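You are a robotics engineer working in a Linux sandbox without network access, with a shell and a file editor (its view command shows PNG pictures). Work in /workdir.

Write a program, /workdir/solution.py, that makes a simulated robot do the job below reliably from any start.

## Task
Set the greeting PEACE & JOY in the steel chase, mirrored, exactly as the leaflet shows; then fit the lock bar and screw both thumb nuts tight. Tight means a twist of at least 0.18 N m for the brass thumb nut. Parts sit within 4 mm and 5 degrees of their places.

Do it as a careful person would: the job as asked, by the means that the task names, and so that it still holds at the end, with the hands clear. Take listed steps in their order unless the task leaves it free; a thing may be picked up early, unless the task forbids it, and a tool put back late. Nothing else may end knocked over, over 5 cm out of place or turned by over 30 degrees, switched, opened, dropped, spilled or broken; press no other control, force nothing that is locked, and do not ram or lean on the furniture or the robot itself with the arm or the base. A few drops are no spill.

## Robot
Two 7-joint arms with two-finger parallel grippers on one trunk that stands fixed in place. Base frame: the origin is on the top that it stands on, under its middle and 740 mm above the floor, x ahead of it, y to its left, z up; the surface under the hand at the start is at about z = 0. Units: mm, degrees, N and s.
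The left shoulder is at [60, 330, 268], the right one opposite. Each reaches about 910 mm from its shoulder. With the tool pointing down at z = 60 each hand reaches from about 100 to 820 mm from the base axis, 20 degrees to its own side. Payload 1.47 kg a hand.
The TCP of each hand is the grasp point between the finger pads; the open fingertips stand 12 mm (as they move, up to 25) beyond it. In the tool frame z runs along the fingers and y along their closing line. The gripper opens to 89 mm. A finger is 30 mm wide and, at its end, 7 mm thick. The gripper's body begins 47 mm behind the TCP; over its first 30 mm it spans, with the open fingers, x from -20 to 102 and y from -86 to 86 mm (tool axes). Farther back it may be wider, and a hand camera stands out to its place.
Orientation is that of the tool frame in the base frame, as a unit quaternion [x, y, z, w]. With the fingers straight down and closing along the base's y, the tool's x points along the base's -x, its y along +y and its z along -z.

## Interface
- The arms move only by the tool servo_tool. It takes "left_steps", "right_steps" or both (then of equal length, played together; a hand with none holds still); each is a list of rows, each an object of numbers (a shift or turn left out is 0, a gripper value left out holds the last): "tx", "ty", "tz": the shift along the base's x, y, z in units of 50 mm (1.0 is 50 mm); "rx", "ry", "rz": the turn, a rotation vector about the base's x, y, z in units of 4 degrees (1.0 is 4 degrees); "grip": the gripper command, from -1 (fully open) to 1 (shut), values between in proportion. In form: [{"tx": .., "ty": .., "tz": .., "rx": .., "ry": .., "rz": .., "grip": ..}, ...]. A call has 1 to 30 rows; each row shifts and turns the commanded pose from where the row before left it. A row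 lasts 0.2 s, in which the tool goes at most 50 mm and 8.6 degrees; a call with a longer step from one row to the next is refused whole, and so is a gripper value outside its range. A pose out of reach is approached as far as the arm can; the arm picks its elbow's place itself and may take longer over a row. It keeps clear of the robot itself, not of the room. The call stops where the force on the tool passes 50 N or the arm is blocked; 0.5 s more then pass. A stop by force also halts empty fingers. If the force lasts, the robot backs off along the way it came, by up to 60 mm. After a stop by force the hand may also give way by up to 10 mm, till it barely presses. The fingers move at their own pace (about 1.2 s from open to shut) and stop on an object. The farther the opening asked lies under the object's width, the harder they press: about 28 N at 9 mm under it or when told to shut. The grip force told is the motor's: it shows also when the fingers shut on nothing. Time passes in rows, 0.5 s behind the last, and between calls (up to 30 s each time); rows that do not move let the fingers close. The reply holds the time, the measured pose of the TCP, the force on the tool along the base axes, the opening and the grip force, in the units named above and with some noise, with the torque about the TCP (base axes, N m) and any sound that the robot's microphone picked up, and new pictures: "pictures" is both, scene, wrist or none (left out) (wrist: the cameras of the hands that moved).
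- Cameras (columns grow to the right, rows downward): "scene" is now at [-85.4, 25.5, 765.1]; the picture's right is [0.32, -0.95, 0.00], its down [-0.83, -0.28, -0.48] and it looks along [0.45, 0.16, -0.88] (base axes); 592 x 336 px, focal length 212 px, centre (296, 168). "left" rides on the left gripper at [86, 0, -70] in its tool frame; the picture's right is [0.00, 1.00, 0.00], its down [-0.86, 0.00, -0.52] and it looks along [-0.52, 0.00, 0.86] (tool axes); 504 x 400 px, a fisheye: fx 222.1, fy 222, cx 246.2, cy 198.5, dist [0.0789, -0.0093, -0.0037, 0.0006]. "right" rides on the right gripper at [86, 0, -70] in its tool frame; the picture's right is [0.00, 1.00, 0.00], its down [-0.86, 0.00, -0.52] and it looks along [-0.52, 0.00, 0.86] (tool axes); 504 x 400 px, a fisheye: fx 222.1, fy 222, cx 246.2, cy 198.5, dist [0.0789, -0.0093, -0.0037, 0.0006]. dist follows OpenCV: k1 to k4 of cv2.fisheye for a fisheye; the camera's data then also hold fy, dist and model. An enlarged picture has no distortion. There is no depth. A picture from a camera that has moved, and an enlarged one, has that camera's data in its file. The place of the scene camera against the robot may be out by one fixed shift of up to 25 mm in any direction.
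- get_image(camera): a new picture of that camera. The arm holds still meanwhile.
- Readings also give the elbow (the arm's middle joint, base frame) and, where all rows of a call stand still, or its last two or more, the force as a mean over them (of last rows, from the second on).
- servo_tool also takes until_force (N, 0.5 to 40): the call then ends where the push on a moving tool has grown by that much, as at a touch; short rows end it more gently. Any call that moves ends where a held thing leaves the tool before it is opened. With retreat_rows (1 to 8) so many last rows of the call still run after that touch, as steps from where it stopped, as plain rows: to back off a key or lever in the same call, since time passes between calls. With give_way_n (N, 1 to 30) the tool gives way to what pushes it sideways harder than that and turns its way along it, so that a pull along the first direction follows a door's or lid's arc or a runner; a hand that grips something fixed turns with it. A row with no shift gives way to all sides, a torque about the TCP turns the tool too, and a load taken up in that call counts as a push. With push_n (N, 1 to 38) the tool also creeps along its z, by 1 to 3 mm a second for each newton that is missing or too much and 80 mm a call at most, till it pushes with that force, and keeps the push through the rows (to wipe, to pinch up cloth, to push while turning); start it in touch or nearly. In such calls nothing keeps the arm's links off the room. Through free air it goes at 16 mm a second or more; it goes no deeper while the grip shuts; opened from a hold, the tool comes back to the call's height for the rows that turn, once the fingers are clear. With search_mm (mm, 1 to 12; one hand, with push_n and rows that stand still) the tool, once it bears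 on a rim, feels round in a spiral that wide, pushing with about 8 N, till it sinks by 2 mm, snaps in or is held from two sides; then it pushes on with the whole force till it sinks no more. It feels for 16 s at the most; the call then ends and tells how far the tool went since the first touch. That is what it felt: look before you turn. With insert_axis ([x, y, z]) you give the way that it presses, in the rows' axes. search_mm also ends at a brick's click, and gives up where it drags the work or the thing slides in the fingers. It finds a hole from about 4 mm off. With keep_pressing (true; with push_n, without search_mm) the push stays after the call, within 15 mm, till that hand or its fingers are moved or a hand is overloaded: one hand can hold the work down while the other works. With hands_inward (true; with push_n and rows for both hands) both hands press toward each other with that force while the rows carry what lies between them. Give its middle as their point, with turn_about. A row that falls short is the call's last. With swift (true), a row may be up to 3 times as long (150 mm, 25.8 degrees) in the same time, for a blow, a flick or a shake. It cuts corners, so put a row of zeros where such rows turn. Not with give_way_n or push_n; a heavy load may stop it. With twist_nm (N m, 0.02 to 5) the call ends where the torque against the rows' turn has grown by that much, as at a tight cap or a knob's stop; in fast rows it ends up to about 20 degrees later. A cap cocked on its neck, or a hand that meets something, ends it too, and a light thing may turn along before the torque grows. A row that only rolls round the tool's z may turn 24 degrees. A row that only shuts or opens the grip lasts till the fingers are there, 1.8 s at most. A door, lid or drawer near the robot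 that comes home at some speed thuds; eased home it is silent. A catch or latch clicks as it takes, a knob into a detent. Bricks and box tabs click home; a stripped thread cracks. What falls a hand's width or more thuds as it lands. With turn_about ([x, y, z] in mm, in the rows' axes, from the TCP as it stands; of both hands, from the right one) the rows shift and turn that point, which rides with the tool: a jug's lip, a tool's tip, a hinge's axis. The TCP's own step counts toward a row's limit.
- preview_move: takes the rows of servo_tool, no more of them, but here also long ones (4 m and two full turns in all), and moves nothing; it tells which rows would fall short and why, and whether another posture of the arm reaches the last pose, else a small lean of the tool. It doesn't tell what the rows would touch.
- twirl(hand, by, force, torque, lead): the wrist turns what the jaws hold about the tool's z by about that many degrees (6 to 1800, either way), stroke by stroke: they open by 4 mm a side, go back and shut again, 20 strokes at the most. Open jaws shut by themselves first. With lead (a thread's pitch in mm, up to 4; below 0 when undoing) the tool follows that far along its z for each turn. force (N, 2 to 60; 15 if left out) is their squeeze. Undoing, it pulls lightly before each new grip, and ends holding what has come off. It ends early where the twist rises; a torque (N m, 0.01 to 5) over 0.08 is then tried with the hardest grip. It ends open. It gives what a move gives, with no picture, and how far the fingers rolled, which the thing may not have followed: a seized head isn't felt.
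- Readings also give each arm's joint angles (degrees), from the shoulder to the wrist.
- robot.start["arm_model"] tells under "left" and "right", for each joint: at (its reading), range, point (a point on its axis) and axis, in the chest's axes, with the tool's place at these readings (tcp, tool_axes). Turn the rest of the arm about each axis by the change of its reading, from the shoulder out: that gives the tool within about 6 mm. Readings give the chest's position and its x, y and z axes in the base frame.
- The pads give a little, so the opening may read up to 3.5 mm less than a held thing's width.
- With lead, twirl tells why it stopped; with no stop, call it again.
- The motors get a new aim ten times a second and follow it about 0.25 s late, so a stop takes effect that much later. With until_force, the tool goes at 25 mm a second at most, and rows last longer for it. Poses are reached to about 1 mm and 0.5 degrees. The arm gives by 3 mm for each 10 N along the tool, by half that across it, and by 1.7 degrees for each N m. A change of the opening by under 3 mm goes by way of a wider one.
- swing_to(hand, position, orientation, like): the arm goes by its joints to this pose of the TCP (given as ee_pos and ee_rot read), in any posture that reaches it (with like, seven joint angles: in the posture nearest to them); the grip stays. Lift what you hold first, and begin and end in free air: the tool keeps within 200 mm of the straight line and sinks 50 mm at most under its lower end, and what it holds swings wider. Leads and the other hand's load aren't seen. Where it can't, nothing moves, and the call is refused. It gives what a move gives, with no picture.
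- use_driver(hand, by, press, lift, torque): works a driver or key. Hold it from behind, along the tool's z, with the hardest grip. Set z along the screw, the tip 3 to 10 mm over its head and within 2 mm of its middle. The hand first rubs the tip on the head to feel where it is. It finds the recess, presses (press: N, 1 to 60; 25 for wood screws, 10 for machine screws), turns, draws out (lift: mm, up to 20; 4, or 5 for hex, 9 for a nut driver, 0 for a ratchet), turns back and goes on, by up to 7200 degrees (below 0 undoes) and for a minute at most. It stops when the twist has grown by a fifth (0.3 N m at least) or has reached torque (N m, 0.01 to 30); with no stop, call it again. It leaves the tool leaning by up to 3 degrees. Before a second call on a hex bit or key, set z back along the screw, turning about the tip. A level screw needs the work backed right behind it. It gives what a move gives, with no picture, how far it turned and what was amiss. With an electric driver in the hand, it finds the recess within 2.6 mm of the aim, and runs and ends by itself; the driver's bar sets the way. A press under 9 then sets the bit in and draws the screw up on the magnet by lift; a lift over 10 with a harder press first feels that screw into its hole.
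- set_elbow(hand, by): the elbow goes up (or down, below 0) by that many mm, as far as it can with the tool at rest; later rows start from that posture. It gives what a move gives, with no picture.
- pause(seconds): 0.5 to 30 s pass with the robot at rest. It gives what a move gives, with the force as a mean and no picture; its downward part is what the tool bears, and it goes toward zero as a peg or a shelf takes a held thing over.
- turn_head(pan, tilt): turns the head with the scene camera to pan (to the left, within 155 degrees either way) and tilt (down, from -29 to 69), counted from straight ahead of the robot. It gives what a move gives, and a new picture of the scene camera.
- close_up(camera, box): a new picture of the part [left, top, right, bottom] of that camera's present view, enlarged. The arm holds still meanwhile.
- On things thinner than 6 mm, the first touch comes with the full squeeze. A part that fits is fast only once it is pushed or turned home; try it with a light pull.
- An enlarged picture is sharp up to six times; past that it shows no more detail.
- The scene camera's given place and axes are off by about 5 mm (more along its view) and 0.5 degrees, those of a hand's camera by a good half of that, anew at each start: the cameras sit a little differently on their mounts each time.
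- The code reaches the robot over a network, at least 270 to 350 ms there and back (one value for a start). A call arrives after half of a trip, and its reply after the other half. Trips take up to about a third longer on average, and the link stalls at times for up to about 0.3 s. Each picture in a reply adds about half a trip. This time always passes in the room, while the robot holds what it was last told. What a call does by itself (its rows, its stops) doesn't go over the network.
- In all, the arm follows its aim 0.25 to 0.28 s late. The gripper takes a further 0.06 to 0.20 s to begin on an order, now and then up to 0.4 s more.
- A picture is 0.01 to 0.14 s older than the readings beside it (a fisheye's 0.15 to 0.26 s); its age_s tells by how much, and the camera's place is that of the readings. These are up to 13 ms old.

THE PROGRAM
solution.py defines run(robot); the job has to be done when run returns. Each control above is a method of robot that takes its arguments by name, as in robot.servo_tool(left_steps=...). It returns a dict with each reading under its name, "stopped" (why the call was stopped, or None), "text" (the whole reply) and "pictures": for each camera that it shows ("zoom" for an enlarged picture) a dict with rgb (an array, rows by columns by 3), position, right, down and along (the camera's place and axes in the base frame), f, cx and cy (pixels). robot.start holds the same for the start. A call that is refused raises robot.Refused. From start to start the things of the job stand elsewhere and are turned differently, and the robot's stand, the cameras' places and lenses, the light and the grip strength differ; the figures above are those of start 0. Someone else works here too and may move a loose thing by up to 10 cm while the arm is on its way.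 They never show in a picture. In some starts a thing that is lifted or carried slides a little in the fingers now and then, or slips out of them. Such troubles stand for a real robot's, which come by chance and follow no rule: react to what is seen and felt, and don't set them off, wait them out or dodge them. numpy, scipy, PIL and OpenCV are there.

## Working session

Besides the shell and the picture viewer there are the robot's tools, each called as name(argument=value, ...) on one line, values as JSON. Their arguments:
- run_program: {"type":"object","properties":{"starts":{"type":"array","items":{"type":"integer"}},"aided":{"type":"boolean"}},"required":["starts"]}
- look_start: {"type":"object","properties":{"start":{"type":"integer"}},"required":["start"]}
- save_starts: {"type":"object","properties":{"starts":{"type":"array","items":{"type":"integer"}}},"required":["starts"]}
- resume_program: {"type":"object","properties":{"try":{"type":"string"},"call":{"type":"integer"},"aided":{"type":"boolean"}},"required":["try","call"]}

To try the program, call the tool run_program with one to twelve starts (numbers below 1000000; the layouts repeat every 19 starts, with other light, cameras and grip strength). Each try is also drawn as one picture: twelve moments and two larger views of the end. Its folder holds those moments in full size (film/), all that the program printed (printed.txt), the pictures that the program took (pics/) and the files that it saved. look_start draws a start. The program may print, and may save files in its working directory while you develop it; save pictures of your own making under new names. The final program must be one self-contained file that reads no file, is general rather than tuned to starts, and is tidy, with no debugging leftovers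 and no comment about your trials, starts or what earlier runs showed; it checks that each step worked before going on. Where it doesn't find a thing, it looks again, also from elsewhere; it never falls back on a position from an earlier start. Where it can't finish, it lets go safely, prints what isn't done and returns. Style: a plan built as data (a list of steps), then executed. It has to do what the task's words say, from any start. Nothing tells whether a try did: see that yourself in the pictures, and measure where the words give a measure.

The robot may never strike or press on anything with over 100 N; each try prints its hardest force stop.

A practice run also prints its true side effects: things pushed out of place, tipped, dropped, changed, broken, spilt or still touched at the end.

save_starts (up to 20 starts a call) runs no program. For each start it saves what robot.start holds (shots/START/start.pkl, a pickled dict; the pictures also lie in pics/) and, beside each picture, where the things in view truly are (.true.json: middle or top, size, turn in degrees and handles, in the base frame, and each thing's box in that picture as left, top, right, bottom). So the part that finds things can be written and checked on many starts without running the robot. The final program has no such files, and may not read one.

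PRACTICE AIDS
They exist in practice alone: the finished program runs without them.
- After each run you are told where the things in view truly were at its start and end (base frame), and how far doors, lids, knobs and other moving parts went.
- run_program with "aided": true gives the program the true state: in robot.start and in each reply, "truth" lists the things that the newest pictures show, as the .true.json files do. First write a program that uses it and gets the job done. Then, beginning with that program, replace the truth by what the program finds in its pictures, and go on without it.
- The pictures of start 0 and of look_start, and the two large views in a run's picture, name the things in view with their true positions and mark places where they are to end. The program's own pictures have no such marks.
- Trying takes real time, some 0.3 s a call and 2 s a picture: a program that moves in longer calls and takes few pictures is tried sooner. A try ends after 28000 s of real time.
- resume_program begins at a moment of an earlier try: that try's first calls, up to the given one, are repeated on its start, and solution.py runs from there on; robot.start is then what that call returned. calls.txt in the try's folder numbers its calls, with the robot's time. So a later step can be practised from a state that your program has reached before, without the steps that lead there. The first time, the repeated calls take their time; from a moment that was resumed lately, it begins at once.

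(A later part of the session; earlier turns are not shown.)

run_program(starts=[147,148,149,150,151,152,153,154,155,156])

```text
start 147: the program ran to its end; ended at 1233 s after 727 calls; force stops 0; side effects: none; picture: runs/045_start147/film.png
truly, at the start (base frame, mm): steel type chase middle [241.0, 231.0, 16.0], turned -87.0 degrees; red star type middle [187.0, 61.0, 12.0], turned -81.0 degrees; letter e type middle [196.0, 394.0, 12.0], turned -92.0 degrees; letter c type middle [417.0, 53.0, 12.0], turned -121.0 degrees; letter a type middle [343.0, 411.0, 12.0], turned -101.0 degrees; letter e type middle [264.0, -19.0, 12.0], turned -92.0 degrees; letter p type middle [272.0, 407.0, 12.0], turned -93.0 degrees; red star type middle [497.0, 415.0, 12.0], turned -108.0 degrees; grey spacer middle [422.0, 364.0, 10.0], turned -92.0 degrees; green tree type middle [400.0, -15.0, 12.0], turned -63.0 degrees; letter y type middle [218.0, 449.0, 12.0], turned -87.0 degrees; letter o type middle [115.0, 66.0, 12.0], turned -114.0 degrees; letter j type middle [245.0, 495.0, 12.0], turned -73.0 degrees; ampersand type middle [283.0, 30.0, 12.0], turned -80.0 degrees; grey spacer middle [341.0, 43.0, 10.0], turned -78.0 degrees; alloy lock bar middle [347.0, 276.0, 6.0], turned 5.0 degrees
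truly, at the end (base frame, mm): steel type chase middle [241.0, 231.0, 16.0], turned -87.0 degrees; red star type middle [264.0, 322.0, 20.0], turned -87.0 degrees; letter e type middle [270.0, 214.0, 20.0], turned -87.0 degrees; letter c type middle [267.0, 271.0, 20.0], turned -87.0 degrees; letter a type middle [268.0, 242.0, 20.0], turned -87.0 degrees; letter e type middle [266.0, 296.0, 20.0], turned -87.0 degrees; letter p type middle [271.0, 190.0, 20.0], turned -87.0 degrees; red star type middle [273.0, 162.0, 20.0], turned -87.0 degrees; grey spacer middle [207.0, 322.0, 18.0], turned -87.0 degrees; green tree type middle [209.0, 296.0, 20.0], turned -87.0 degrees; letter y type middle [211.0, 269.0, 20.0], turned -87.0 degrees; letter o type middle [212.0, 239.0, 20.0], turned -87.0 degrees; letter j type middle [213.0, 214.0, 20.0], turned -87.0 degrees; ampersand type middle [214.0, 188.0, 20.0], turned -87.0 degrees; grey spacer middle [216.0, 157.0, 18.0], turned -87.0 degrees; alloy lock bar middle [245.0, 129.0, 14.0], turned -87.0 degrees
set E as block 5 of line 1: the E slipped out of the fingers
Done: the greeting is set and locked.

start 148: the program ran to its end; ended at 1193 s after 648 calls; force stops 0; side effects: none; picture: runs/045_start148/film.png
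truly, at the start (base frame, mm): steel type chase middle [266.0, 264.0, 16.0], turned -90.0 degrees; red star type middle [204.0, 1.0, 12.0], turned -83.0 degrees; letter e type middle [138.0, 409.0, 12.0], turned -116.0 degrees; letter c type middle [430.0, 66.0, 12.0], turned -108.0 degrees; letter a type middle [346.0, 538.0, 12.0], turned -90.0 degrees; letter e type middle [225.0, 106.0, 12.0], turned -97.0 degrees; letter p type middle [274.0, 432.0, 12.0], turned -75.0 degrees; red star type middle [416.0, 567.0, 12.0], turned -72.0 degrees; grey spacer middle [346.0, 424.0, 10.0], turned -56.0 degrees; green tree type middle [385.0, 13.0, 12.0], turned -66.0 degrees; letter y type middle [170.0, 520.0, 12.0], turned -88.0 degrees; letter o type middle [145.0, 113.0, 12.0], turned -81.0 degrees; letter j type middle [248.0, 501.0, 12.0], turned -64.0 degrees; ampersand type middle [324.0, 71.0, 12.0], turned -104.0 degrees; grey spacer middle [452.0, 155.0, 10.0], turned -52.0 degrees; alloy lock bar middle [406.0, 363.0, 6.0], turned -2.0 degrees
truly, at the end (base frame, mm): steel type chase middle [266.0, 264.0, 16.0], turned -90.0 degrees; red star type middle [294.0, 354.0, 20.0], turned -90.0 degrees; letter e type middle [294.0, 245.0, 20.0], turned -90.0 degrees; letter c type middle [294.0, 302.0, 20.0], turned -90.0 degrees; letter a type middle [294.0, 273.0, 20.0], turned -90.0 degrees; letter e type middle [295.0, 327.0, 20.0], turned -90.0 degrees; letter p type middle [294.0, 221.0, 20.0], turned -90.0 degrees; red star type middle [294.0, 194.0, 20.0], turned -90.0 degrees; grey spacer middle [237.0, 191.0, 18.0], turned -90.0 degrees; green tree type middle [237.0, 330.0, 20.0], turned -90.0 degrees; letter y type middle [237.0, 303.0,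 20.0], turned -90.0 degrees; letter o type middle [238.0, 273.0, 20.0], turned -90.0 degrees; letter j type middle [237.0, 249.0, 20.0], turned -90.0 degrees; ampersand type middle [237.0, 222.0, 20.0], turned -90.0 degrees; grey spacer middle [237.0, 356.0, 18.0], turned -90.0 degrees; alloy lock bar middle [265.0, 162.0, 14.0], turned -90.0 degrees
Done: the greeting is set and locked.

start 149: the program ran to its end; ended at 1162 s after 649 calls; force stops 0; side effects: none; picture: runs/045_start149/film.png
truly, at the start (base frame, mm): steel type chase middle [228.0, 281.0, 16.0], turned -78.0 degrees; red star type middle [156.0, 19.0, 12.0], turned -77.0 degrees; letter e type middle [293.0, 470.0, 12.0], turned -100.0 degrees; letter c type middle [476.0, 104.0, 12.0], turned -93.0 degrees; letter a type middle [368.0, 547.0, 12.0], turned -84.0 degrees; letter e type middle [311.0, -9.0, 12.0], turned -76.0 degrees; letter p type middle [353.0, 347.0, 12.0], turned -128.0 degrees; red star type middle [349.0, 465.0, 12.0], turned -90.0 degrees; grey spacer middle [401.0, 404.0, 10.0], turned -83.0 degrees; green tree type middle [374.0, -26.0, 12.0], turned -93.0 degrees; letter y type middle [116.0, 498.0, 12.0], turned -78.0 degrees; letter o type middle [183.0, 73.0, 12.0], turned -104.0 degrees; letter j type middle [253.0, 537.0, 12.0], turned -107.0 degrees; ampersand type middle [284.0, 88.0, 12.0], turned -102.0 degrees; grey spacer middle [360.0, 67.0, 10.0], turned -80.0 degrees; alloy lock bar middle [405.0, 298.0, 6.0], turned 0.0 degrees
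truly, at the end (base frame, mm): steel type chase middle [228.0, 281.0, 16.0], turned -78.0 degrees; red star type middle [238.0, 375.0, 20.0], turned -78.0 degrees; letter e type middle [259.0, 269.0, 20.0], turned -78.0 degrees; letter c type middle [248.0, 325.0, 20.0], turned -79.0 degrees; letter a type middle [254.0, 296.0, 20.0], turned -78.0 degrees; letter e type middle [243.0, 349.0, 20.0], turned -78.0 degrees; letter p type middle [264.0, 245.0, 20.0], turned -79.0 degrees; red star type middle [269.0, 218.0, 20.0], turned -79.0 degrees; grey spacer middle [182.0, 366.0, 18.0], turned -79.0 degrees; green tree type middle [187.0, 341.0, 20.0], turned -79.0 degrees; letter y type middle [192.0, 314.0, 20.0], turned -79.0 degrees; letter o type middle [198.0, 285.0, 20.0], turned -79.0 degrees; letter j type middle [203.0, 261.0, 20.0], turned -79.0 degrees; ampersand type middle [208.0, 234.0, 20.0], turned -79.0 degrees; grey spacer middle [214.0, 205.0, 18.0], turned -79.0 degrees; alloy lock bar middle [248.0, 183.0, 14.0], turned -79.0 degrees
Done: the greeting is set and locked.

start 150: the program ran to its end; ended at 1263 s after 697 calls; force stops 0; side effects: none; picture: runs/045_start150/film.png
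truly, at the start (base frame, mm): steel type chase middle [288.0, 255.0, 16.0], turned -83.0 degrees; red star type middle [139.0, 4.0, 12.0], turned -113.0 degrees; letter e type middle [148.0, 463.0, 12.0], turned -106.0 degrees; letter c type middle [462.0, 73.0, 12.0], turned -83.0 degrees; letter a type middle [361.0, 541.0, 12.0], turned -89.0 degrees; letter e type middle [324.0, -28.0, 12.0], turned -102.0 degrees; letter p type middle [271.0, 446.0, 12.0], turned -109.0 degrees; red star type middle [422.0, 563.0, 12.0], turned -56.0 degrees; grey spacer middle [388.0, 454.0, 10.0], turned -114.0 degrees; green tree type middle [386.0, -21.0, 12.0], turned -56.0 degrees; letter y type middle [129.0, 400.0, 12.0], turned -98.0 degrees; letter o type middle [131.0, 206.0, 12.0], turned -134.0 degrees; letter j type middle [297.0, 519.0, 12.0], turned -90.0 degrees; ampersand type middle [287.0, 71.0, 12.0], turned -94.0 degrees; grey spacer middle [350.0, 92.0, 10.0], turned -81.0 degrees; alloy lock bar middle [417.0, 317.0, 6.0], turned -15.0 degrees
truly, at the end (base frame, mm): steel type chase middle [288.0, 254.0, 16.0], turned -83.0 degrees; red star type middle [306.0, 347.0, 20.0], turned -83.0 degrees; letter e type middle [318.0, 239.0, 20.0], turned -83.0 degrees; letter c type middle [312.0, 296.0, 20.0], turned -83.0 degrees; letter a type middle [315.0, 267.0, 20.0], turned -83.0 degrees; letter e type middle [309.0, 321.0, 20.0], turned -83.0 degrees; letter p type middle [322.0, 216.0, 20.0], turned -83.0 degrees; red star type middle [324.0, 188.0, 20.0], turned -83.0 degrees; grey spacer middle [269.0, 180.0, 18.0], turned -83.0 degrees; green tree type middle [252.0, 317.0, 20.0], turned -83.0 degrees; letter y type middle [255.0, 290.0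, 20.0], turned -83.0 degrees; letter o type middle [259.0, 261.0, 20.0], turned -83.0 degrees; letter j type middle [262.0, 236.0, 20.0], turned -83.0 degrees; ampersand type middle [264.0, 209.0, 20.0], turned -83.0 degrees; grey spacer middle [249.0, 343.0, 18.0], turned -83.0 degrees; alloy lock bar middle [300.0, 154.0, 14.0], turned -83.0 degrees
Done: the greeting is set and locked.

start 151: the program ran to its end; ended at 1116 s after 611 calls; force stops 0; side effects: none; picture: runs/045_start151/film.png
truly, at the start (base frame, mm): steel type chase middle [294.0, 270.0, 16.0], turned -80.0 degrees; red star type middle [165.0, 45.0, 12.0], turned -96.0 degrees; letter e type middle [275.0, 464.0, 12.0], turned -94.0 degrees; letter c type middle [416.0, 72.0, 12.0], turned -94.0 degrees; letter a type middle [358.0, 523.0, 12.0], turned -97.0 degrees; letter e type middle [247.0, -19.0, 12.0], turned -124.0 degrees; letter p type middle [335.0, 462.0, 12.0], turned -94.0 degrees; red star type middle [453.0, 551.0, 12.0], turned -99.0 degrees; grey spacer middle [402.0, 455.0, 10.0], turned -96.0 degrees; green tree type middle [374.0, -26.0, 12.0], turned -91.0 degrees; letter y type middle [201.0, 496.0, 12.0], turned -57.0 degrees; letter o type middle [228.0, 83.0, 12.0], turned -114.0 degrees; letter j type middle [230.0, 550.0, 12.0], turned -116.0 degrees; ampersand type middle [289.0, 65.0, 12.0], turned -93.0 degrees; grey spacer middle [362.0, 100.0, 10.0], turned -92.0 degrees; alloy lock bar middle [430.0, 355.0, 6.0], turned -3.0 degrees
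truly, at the end (base frame, mm): steel type chase middle [293.0, 270.0, 16.0], turned -80.0 degrees; red star type middle [306.0, 363.0, 20.0], turned -80.0 degrees; letter e type middle [324.0, 256.0, 20.0], turned -80.0 degrees; letter c type middle [315.0, 313.0, 20.0], turned -80.0 degrees; letter a type middle [320.0, 284.0, 20.0], turned -80.0 degrees; letter e type middle [311.0, 337.0, 20.0], turned -80.0 degrees; letter p type middle [329.0, 233.0, 20.0], turned -80.0 degrees; red star type middle [333.0, 206.0, 20.0], turned -80.0 degrees; grey spacer middle [277.0, 194.0, 18.0], turned -80.0 degrees; green tree type middle [254.0, 331.0, 20.0], turned -80.0 degrees; letter y type middle [259.0, 304.0, 20.0], turned -80.0 degrees; letter o type middle [264.0, 274.0, 20.0], turned -80.0 degrees; letter j type middle [268.0, 250.0, 20.0], turned -80.0 degrees; ampersand type middle [273.0, 224.0, 20.0], turned -80.0 degrees; grey spacer middle [250.0, 356.0, 18.0], turned -80.0 degrees; alloy lock bar middle [311.0, 170.0, 14.0], turned -81.0 degrees
Done: the greeting is set and locked.

start 152: the program ran to its end; ended at 1238 s after 718 calls; force stops 0; side effects: none; picture: runs/045_start152/film.png
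truly, at the start (base frame, mm): steel type chase middle [274.0, 219.0, 16.0], turned -103.0 degrees; red star type middle [145.0, -51.0, 12.0], turned -89.0 degrees; letter e type middle [201.0, 441.0, 12.0], turned -64.0 degrees; letter c type middle [443.0, 72.0, 12.0], turned -87.0 degrees; letter a type middle [345.0, 487.0, 12.0], turned -87.0 degrees; letter e type middle [266.0, -79.0, 12.0], turned -91.0 degrees; letter p type middle [279.0, 410.0, 12.0], turned -136.0 degrees; red star type middle [539.0, 364.0, 12.0], turned -92.0 degrees; grey spacer middle [364.0, 399.0, 10.0], turned -91.0 degrees; green tree type middle [358.0, -60.0, 12.0], turned -52.0 degrees; letter y type middle [145.0, 384.0, 12.0], turned -84.0 degrees; letter o type middle [172.0, 24.0, 12.0], turned -65.0 degrees; letter j type middle [267.0, 462.0, 12.0], turned -82.0 degrees; ampersand type middle [282.0, 41.0, 12.0], turned -96.0 degrees; grey spacer middle [339.0, 19.0, 10.0], turned -76.0 degrees; alloy lock bar middle [423.0, 318.0, 6.0], turned 7.0 degrees
truly, at the end (base frame, mm): steel type chase middle [273.0, 219.0, 16.0], turned -103.0 degrees; red star type middle [286.0, 145.0, 20.0], turned -103.0 degrees; letter e type middle [297.0, 194.0, 20.0], turned -103.0 degrees; letter c type middle [309.0, 251.0, 20.0], turned -103.0 degrees; letter a type middle [303.0, 222.0, 20.0], turned -103.0 degrees; letter e type middle [315.0, 275.0, 20.0], turned -103.0 degrees; letter p type middle [291.0, 171.0, 20.0], turned -103.0 degrees; red star type middle [321.0, 300.0, 20.0], turned -103.0 degrees; grey spacer middle [230.0, 155.0, 18.0], turned -103.0 degrees; green tree type middle [260.0, 290.0, 20.0], turned -103.0 degrees; letter y type middle [255.0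, 264.0, 20.0], turned -103.0 degrees; letter o type middle [248.0, 235.0, 20.0], turned -103.0 degrees; letter j type middle [242.0, 210.0, 20.0], turned -103.0 degrees; ampersand type middle [237.0, 184.0, 20.0], turned -103.0 degrees; grey spacer middle [266.0, 315.0, 18.0], turned -103.0 degrees; alloy lock bar middle [251.0, 120.0, 14.0], turned -103.0 degrees
set E as block 2 of line 1: the E is not where it should be
Done: the greeting is set and locked.

start 153: the program ran to its end; ended at 1287 s after 727 calls; force stops 0; side effects: none; picture: runs/045_start153/film.png
truly, at the start (base frame, mm): steel type chase middle [242.0, 274.0, 16.0], turned -69.0 degrees; red star type middle [202.0, 12.0, 12.0], turned -109.0 degrees; letter e type middle [159.0, 448.0, 12.0], turned -87.0 degrees; letter c type middle [442.0, 43.0, 12.0], turned -75.0 degrees; letter a type middle [343.0, 559.0, 12.0], turned -107.0 degrees; letter e type middle [404.0, 104.0, 12.0], turned -117.0 degrees; letter p type middle [290.0, 452.0, 12.0], turned -75.0 degrees; red star type middle [359.0, 452.0, 12.0], turned -93.0 degrees; grey spacer middle [423.0, 451.0, 10.0], turned -61.0 degrees; green tree type middle [362.0, 45.0, 12.0], turned -82.0 degrees; letter y type middle [266.0, 561.0, 12.0], turned -86.0 degrees; letter o type middle [162.0, 99.0, 12.0], turned -103.0 degrees; letter j type middle [174.0, 514.0, 12.0], turned -80.0 degrees; ampersand type middle [274.0, 66.0, 12.0], turned -84.0 degrees; grey spacer middle [343.0, 100.0, 10.0], turned -64.0 degrees; alloy lock bar middle [390.0, 344.0, 6.0], turned 11.0 degrees
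truly, at the end (base frame, mm): steel type chase middle [242.0, 274.0, 16.0], turned -69.0 degrees; red star type middle [236.0, 369.0, 20.0], turned -69.0 degrees; letter e type middle [276.0, 267.0, 20.0], turned -69.0 degrees; letter c type middle [255.0, 321.0, 20.0], turned -69.0 degrees; letter a type middle [265.0, 293.0, 20.0], turned -69.0 degrees; letter e type middle [246.0, 344.0, 20.0], turned -69.0 degrees; letter p type middle [284.0, 245.0, 20.0], turned -69.0 degrees; red star type middle [294.0, 219.0, 20.0], turned -69.0 degrees; grey spacer middle [242.0, 197.0, 18.0], turned -69.0 degrees; green tree type middle [192.0, 326.0, 20.0], turned -69.0 degrees; letter y type middle [202.0, 301.0, 20.0], turned -69.0 degrees; letter o type middle [212.0, 273.0, 20.0], turned -69.0 degrees; letter j type middle [221.0, 250.0, 20.0], turned -69.0 degrees; ampersand type middle [231.0, 225.0, 20.0], turned -69.0 degrees; grey spacer middle [183.0, 350.0, 18.0], turned -69.0 degrees; alloy lock bar middle [278.0, 179.0, 14.0], turned -68.0 degrees
put the lower thumb nut on its stud: the nut is not where it should be
Done: the greeting is set and locked.

start 154: the program ran to its end; ended at 1122 s after 614 calls; force stops 0; side effects: none; picture: runs/045_start154/film.png
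truly, at the start (base frame, mm): steel type chase middle [252.0, 268.0, 16.0], turned -61.0 degrees; red star type middle [209.0, 68.0, 12.0], turned -68.0 degrees; letter e type middle [234.0, 463.0, 12.0], turned -103.0 degrees; letter c type middle [422.0, 42.0, 12.0], turned -77.0 degrees; letter a type middle [353.0, 512.0, 12.0], turned -45.0 degrees; letter e type middle [203.0, -9.0, 12.0], turned -78.0 degrees; letter p type middle [307.0, 449.0, 12.0], turned -115.0 degrees; red star type middle [423.0, 497.0, 12.0], turned -101.0 degrees; grey spacer middle [401.0, 440.0, 10.0], turned -92.0 degrees; green tree type middle [451.0, 112.0, 12.0], turned -114.0 degrees; letter y type middle [217.0, 560.0, 12.0], turned -72.0 degrees; letter o type middle [127.0, 80.0, 12.0], turned -66.0 degrees; letter j type middle [291.0, 495.0, 12.0], turned -82.0 degrees; ampersand type middle [282.0, 79.0, 12.0], turned -108.0 degrees; grey spacer middle [364.0, 95.0, 10.0], turned -69.0 degrees; alloy lock bar middle [428.0, 342.0, 6.0], turned 20.0 degrees
truly, at the end (base frame, mm): steel type chase middle [252.0, 268.0, 16.0], turned -61.0 degrees; red star type middle [311.0, 220.0, 20.0], turned -61.0 degrees; letter e type middle [286.0, 265.0, 20.0], turned -61.0 degrees; letter c type middle [258.0, 316.0, 20.0], turned -61.0 degrees; letter a type middle [272.0, 290.0, 20.0], turned -61.0 degrees; letter e type middle [246.0, 338.0, 20.0], turned -61.0 degrees; letter p type middle [297.0, 244.0, 20.0], turned -61.0 degrees; red star type middle [234.0, 361.0, 20.0], turned -61.0 degrees; grey spacer middle [262.0, 190.0, 18.0], turned -62.0 degrees; green tree type middle [195.0, 313.0, 20.0], turned -61.0 degrees; letter y type middle [208.0, 289.0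, 20.0], turned -61.0 degrees; letter o type middle [222.0, 263.0, 20.0], turned -61.0 degrees; letter j type middle [234.0, 241.0, 20.0], turned -61.0 degrees; ampersand type middle [247.0, 217.0, 20.0], turned -61.0 degrees; grey spacer middle [183.0, 336.0, 18.0], turned -61.0 degrees; alloy lock bar middle [301.0, 179.0, 14.0], turned -61.0 degrees
Done: the greeting is set and locked.

start 155: the program ran to its end; ended at 1177 s after 664 calls; force stops 0; side effects: none; picture: runs/045_start155/film.png
truly, at the start (base frame, mm): steel type chase middle [277.0, 221.0, 16.0], turned -106.0 degrees; red star type middle [98.0, 83.0, 12.0], turned -104.0 degrees; letter e type middle [198.0, 396.0, 12.0], turned -96.0 degrees; letter c type middle [453.0, -5.0, 12.0], turned -91.0 degrees; letter a type middle [307.0, 509.0, 12.0], turned -80.0 degrees; letter e type middle [182.0, -23.0, 12.0], turned -120.0 degrees; letter p type middle [336.0, 411.0, 12.0], turned -67.0 degrees; red star type middle [401.0, 522.0, 12.0], turned -63.0 degrees; grey spacer middle [398.0, 409.0, 10.0], turned -105.0 degrees; green tree type middle [340.0, -44.0, 12.0], turned -85.0 degrees; letter y type middle [211.0, 456.0, 12.0], turned -97.0 degrees; letter o type middle [170.0, 38.0, 12.0], turned -123.0 degrees; letter j type middle [234.0, 502.0, 12.0], turned -106.0 degrees; ampersand type middle [278.0, 29.0, 12.0], turned -103.0 degrees; grey spacer middle [361.0, 36.0, 10.0], turned -92.0 degrees; alloy lock bar middle [430.0, 297.0, 6.0], turned -13.0 degrees
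truly, at the end (base frame, mm): steel type chase middle [277.0, 220.0, 16.0], turned -106.0 degrees; red star type middle [285.0, 145.0, 20.0], turned -106.0 degrees; letter e type middle [299.0, 195.0, 20.0], turned -106.0 degrees; letter c type middle [315.0, 250.0, 20.0], turned -106.0 degrees; letter a type middle [307.0, 221.0, 20.0], turned -106.0 degrees; letter e type middle [322.0, 274.0, 20.0], turned -106.0 degrees; letter p type middle [293.0, 172.0, 20.0], turned -106.0 degrees; red star type middle [329.0, 299.0, 20.0], turned -106.0 degrees; grey spacer middle [275.0, 317.0, 18.0], turned -106.0 degrees; green tree type middle [268.0, 293.0, 20.0], turned -106.0 degrees; letter y type middle [260.0, 266.0, 20.0], turned -106.0 degrees; letter o type middle [252.0, 238.0, 20.0], turned -106.0 degrees; letter j type middle [245.0, 214.0, 20.0], turned -106.0 degrees; ampersand type middle [238.0, 188.0, 20.0], turned -106.0 degrees; grey spacer middle [230.0, 159.0, 18.0], turned -107.0 degrees; alloy lock bar middle [249.0, 123.0, 14.0], turned -105.0 degrees
Done: the greeting is set and locked.

start 156: the program ran to its end; ended at 1237 s after 701 calls; force stops 0; side effects: none; picture: runs/045_start156/film.png
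truly, at the start (base frame, mm): steel type chase middle [252.0, 167.0, 16.0], turned -84.0 degrees; red star type middle [183.0, -87.0, 12.0], turned -84.0 degrees; letter e type middle [76.0, 219.0, 12.0], turned -112.0 degrees; letter c type middle [426.0, 17.0, 12.0], turned -97.0 degrees; letter a type middle [354.0, 402.0, 12.0], turned -90.0 degrees; letter e type middle [241.0, -82.0, 12.0], turned -89.0 degrees; letter p type middle [284.0, 341.0, 12.0], turned -101.0 degrees; red star type middle [425.0, 405.0, 12.0], turned -59.0 degrees; grey spacer middle [359.0, 334.0, 10.0], turned -84.0 degrees; green tree type middle [360.0, -78.0, 12.0], turned -61.0 degrees; letter y type middle [177.0, 393.0, 12.0], turned -84.0 degrees; letter o type middle [82.0, 88.0, 12.0], turned -73.0 degrees; letter j type middle [271.0, 455.0, 12.0], turned -51.0 degrees; ampersand type middle [283.0, -21.0, 12.0], turned -65.0 degrees; grey spacer middle [364.0, -2.0, 10.0], turned -110.0 degrees; alloy lock bar middle [422.0, 284.0, 6.0], turned 2.0 degrees
truly, at the end (base frame, mm): steel type chase middle [252.0, 167.0, 16.0], turned -84.0 degrees; red star type middle [287.0, 100.0, 20.0], turned -84.0 degrees; letter e type middle [282.0, 152.0, 20.0], turned -84.0 degrees; letter c type middle [275.0, 209.0, 20.0], turned -84.0 degrees; letter a type middle [279.0, 179.0, 20.0], turned -84.0 degrees; letter e type middle [273.0, 234.0, 20.0], turned -84.0 degrees; letter p type middle [284.0, 128.0, 20.0], turned -84.0 degrees; red star type middle [270.0, 260.0, 20.0], turned -84.0 degrees; grey spacer middle [231.0, 92.0, 18.0], turned -84.0 degrees; green tree type middle [216.0, 231.0, 20.0], turned -84.0 degrees; letter y type middle [219.0, 203.0, 20.0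], turned -84.0 degrees; letter o type middle [222.0, 174.0, 20.0], turned -84.0 degrees; letter j type middle [225.0, 149.0, 20.0], turned -84.0 degrees; ampersand type middle [227.0, 122.0, 20.0], turned -84.0 degrees; grey spacer middle [213.0, 256.0, 18.0], turned -84.0 degrees; alloy lock bar middle [263.0, 66.0, 14.0], turned -83.0 degrees
set star as block 1 of line 1: the star is not where it should be
Done: the greeting is set and locked.
```

```bash
cd /workdir; ls runs/045_start156 runs/045_start156/film; ls runs/045_start156/pics | tail -4; grep twirl runs/045_start156/calls.txt | cut -c1-200; python3 - <<'E'
import cv2,glob,numpy as np
ims=[]
for r in sorted(glob.glob('/workdir/runs/04[45]_*')):
    p=sorted(glob.glob(r+'/pics/*.png')+glob.glob(r+'/pics/*.jpg'),key=lambda s:int(s.split('/')[-1].split('_')[0]))[-1]
    im=cv2.resize(cv2.imread(p),(360,360),interpolation=cv2.INTER_AREA); cv2.putText(im,r[-3:],(6,24),0,0.8,(0,255,255),2); ims.append(im)
ims.append(np.zeros_like(ims[0]))
cv2.imwrite('/workdir/dev/ends_v5.png',np.vstack([np.hstack(ims[i:i+5]) for i in range(0,20,5)]))
E
```

```text
runs/045_start156:
calls.txt
film
film.png
pics
printed.txt
solution.py

runs/045_start156/film:
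00_0s.png
01_39s.png
02_89s.png
03_126s.png
04_175s.png
05_249s.png
06_386s.png
07_530s.png
08_690s.png
09_807s.png
10_1018s.png
11_1237s.png
749_zoom.json
749_zoom.png
755_zoom.json
755_zoom.png
630 904.7 s twirl
632 966.5 s twirl
637 1006.8 s twirl
686 1135.8 s twirl
689 1198.7 s twirl
691 1225.0 s twirl
```

View /workdir/dev/ends_v5.png

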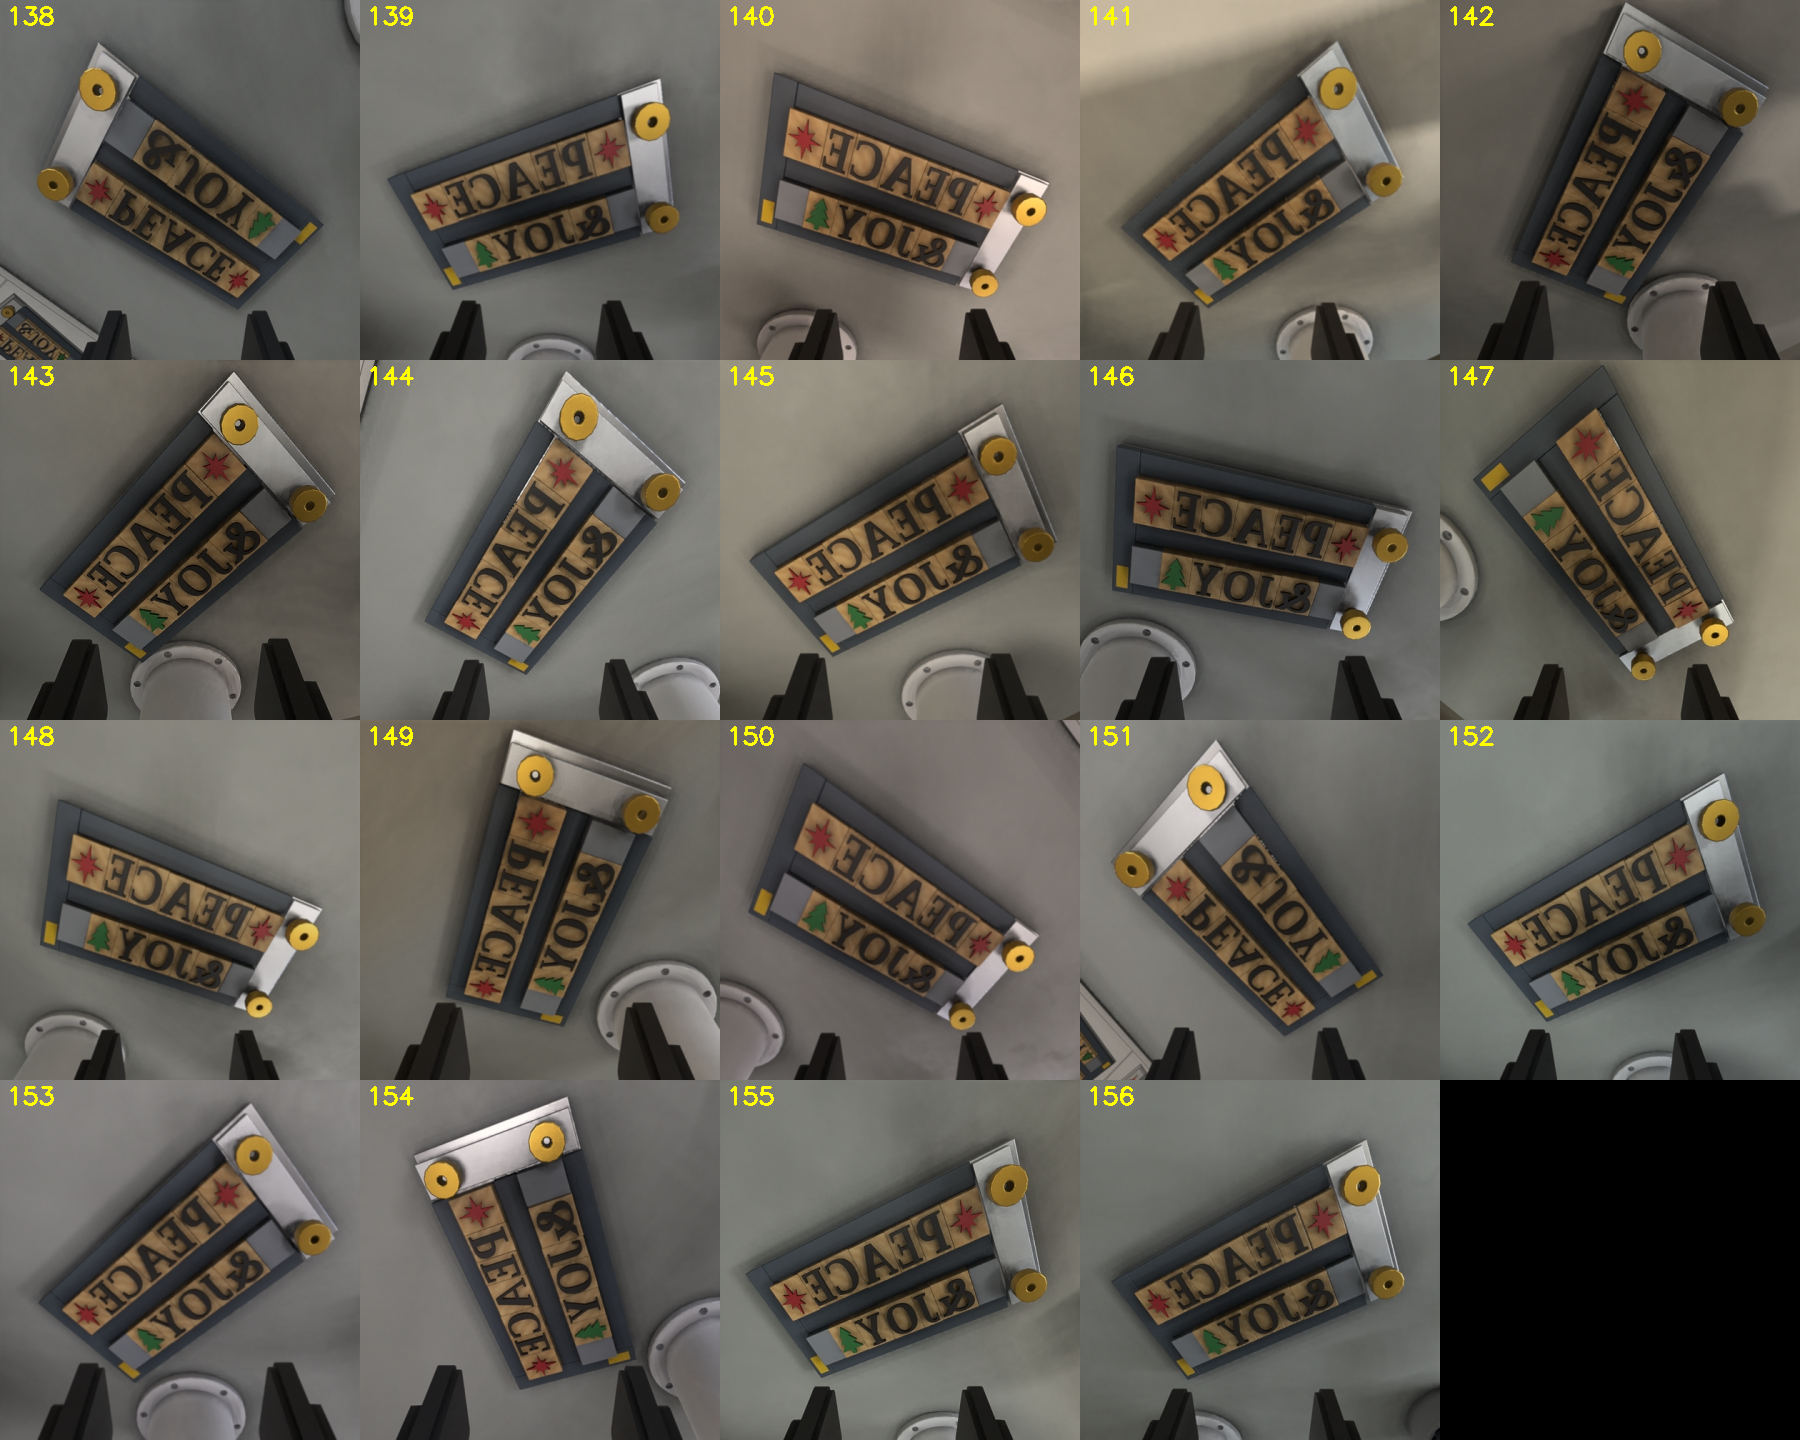

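```bash
cd /workdir && cmp solution.py dev/final_v5.py && cmp solution.py runs/045_start156/solution.py && cmp solution.py runs/044_start138/solution.py && echo identical; grep -nE "print\(|open\(|pickle|truth|import " solution.py; grep -niE "#.*(run |trial|start [0-9]|earlier)" solution.py; cat runs/04[45]_*/printed.txt | sed 's/.*: //' | sort | uniq -c
```

```text
identical
7:from collections import Counter, deque
8:from dataclasses import dataclass, replace
9:from functools import lru_cache
10:from itertools import islice, product
11:from typing import Callable
13:import cv2
14:import numpy as np
15:from scipy.ndimage import gaussian_filter1d
16:from scipy.spatial.transform import Rotation
2181:        print(f"{step.title}: {setback}")
2199:            print("Done: the greeting is set and locked.")
2205:    print("Not done:", "; ".join(step.title for step in plan if not step.is_done(bench)))
      2 the & is not where it should be
      1 the C is not where it should be
      2 the E is not where it should be
      1 the E slipped out of the fingers
      1 the O slipped out of the fingers
      1 the P is not where it should be
     19 the greeting is set and locked.
      1 the nut is not where it should be
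      1 the star is not where it should be
      1 the star slipped out of the fingers
      1 the tree does not go in
      1 the tree is not where it should be
```

View /workdir/runs/045_start156/film.png

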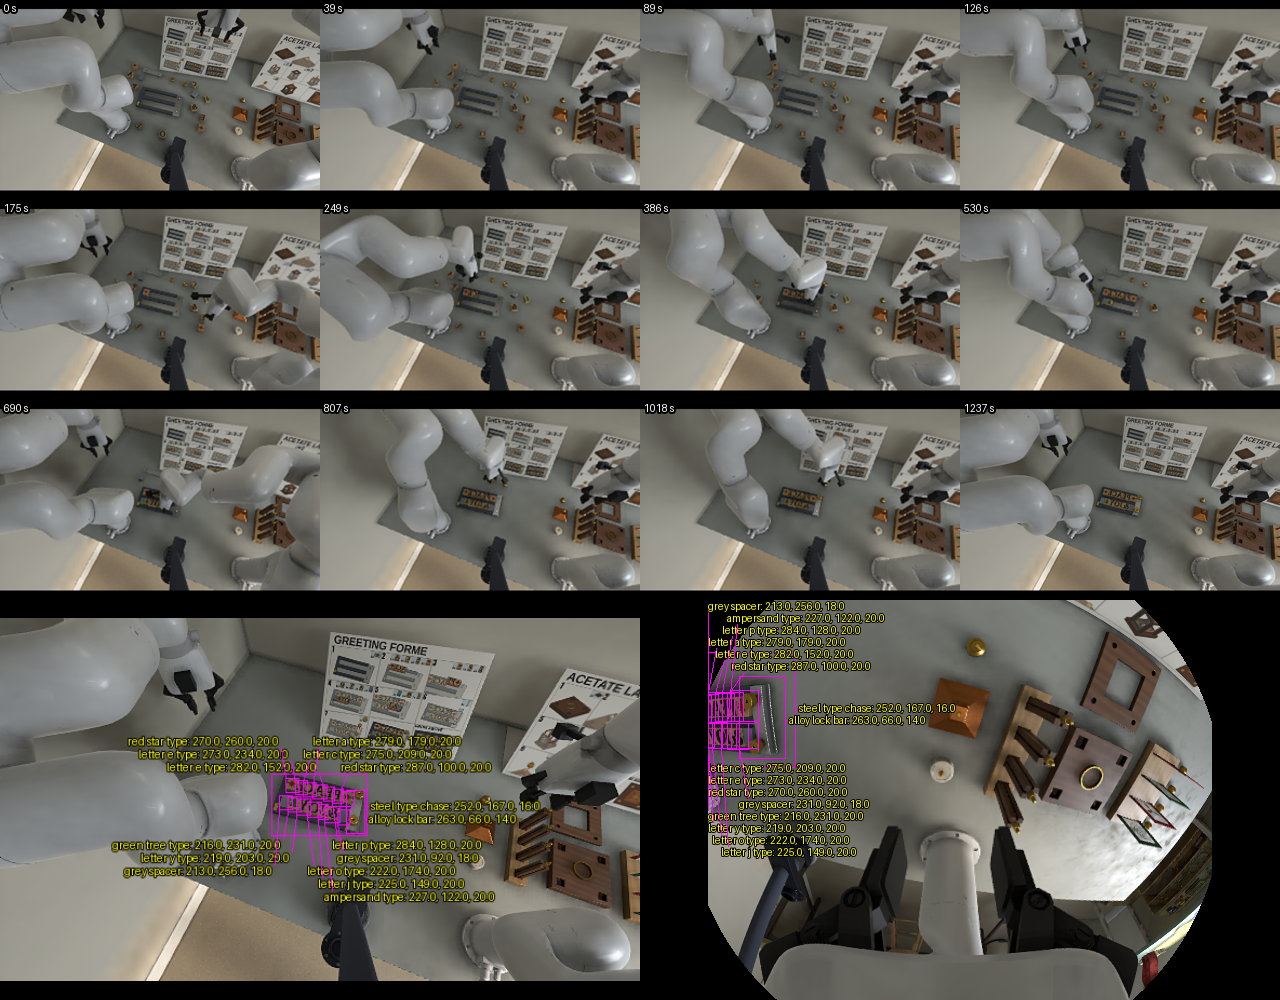

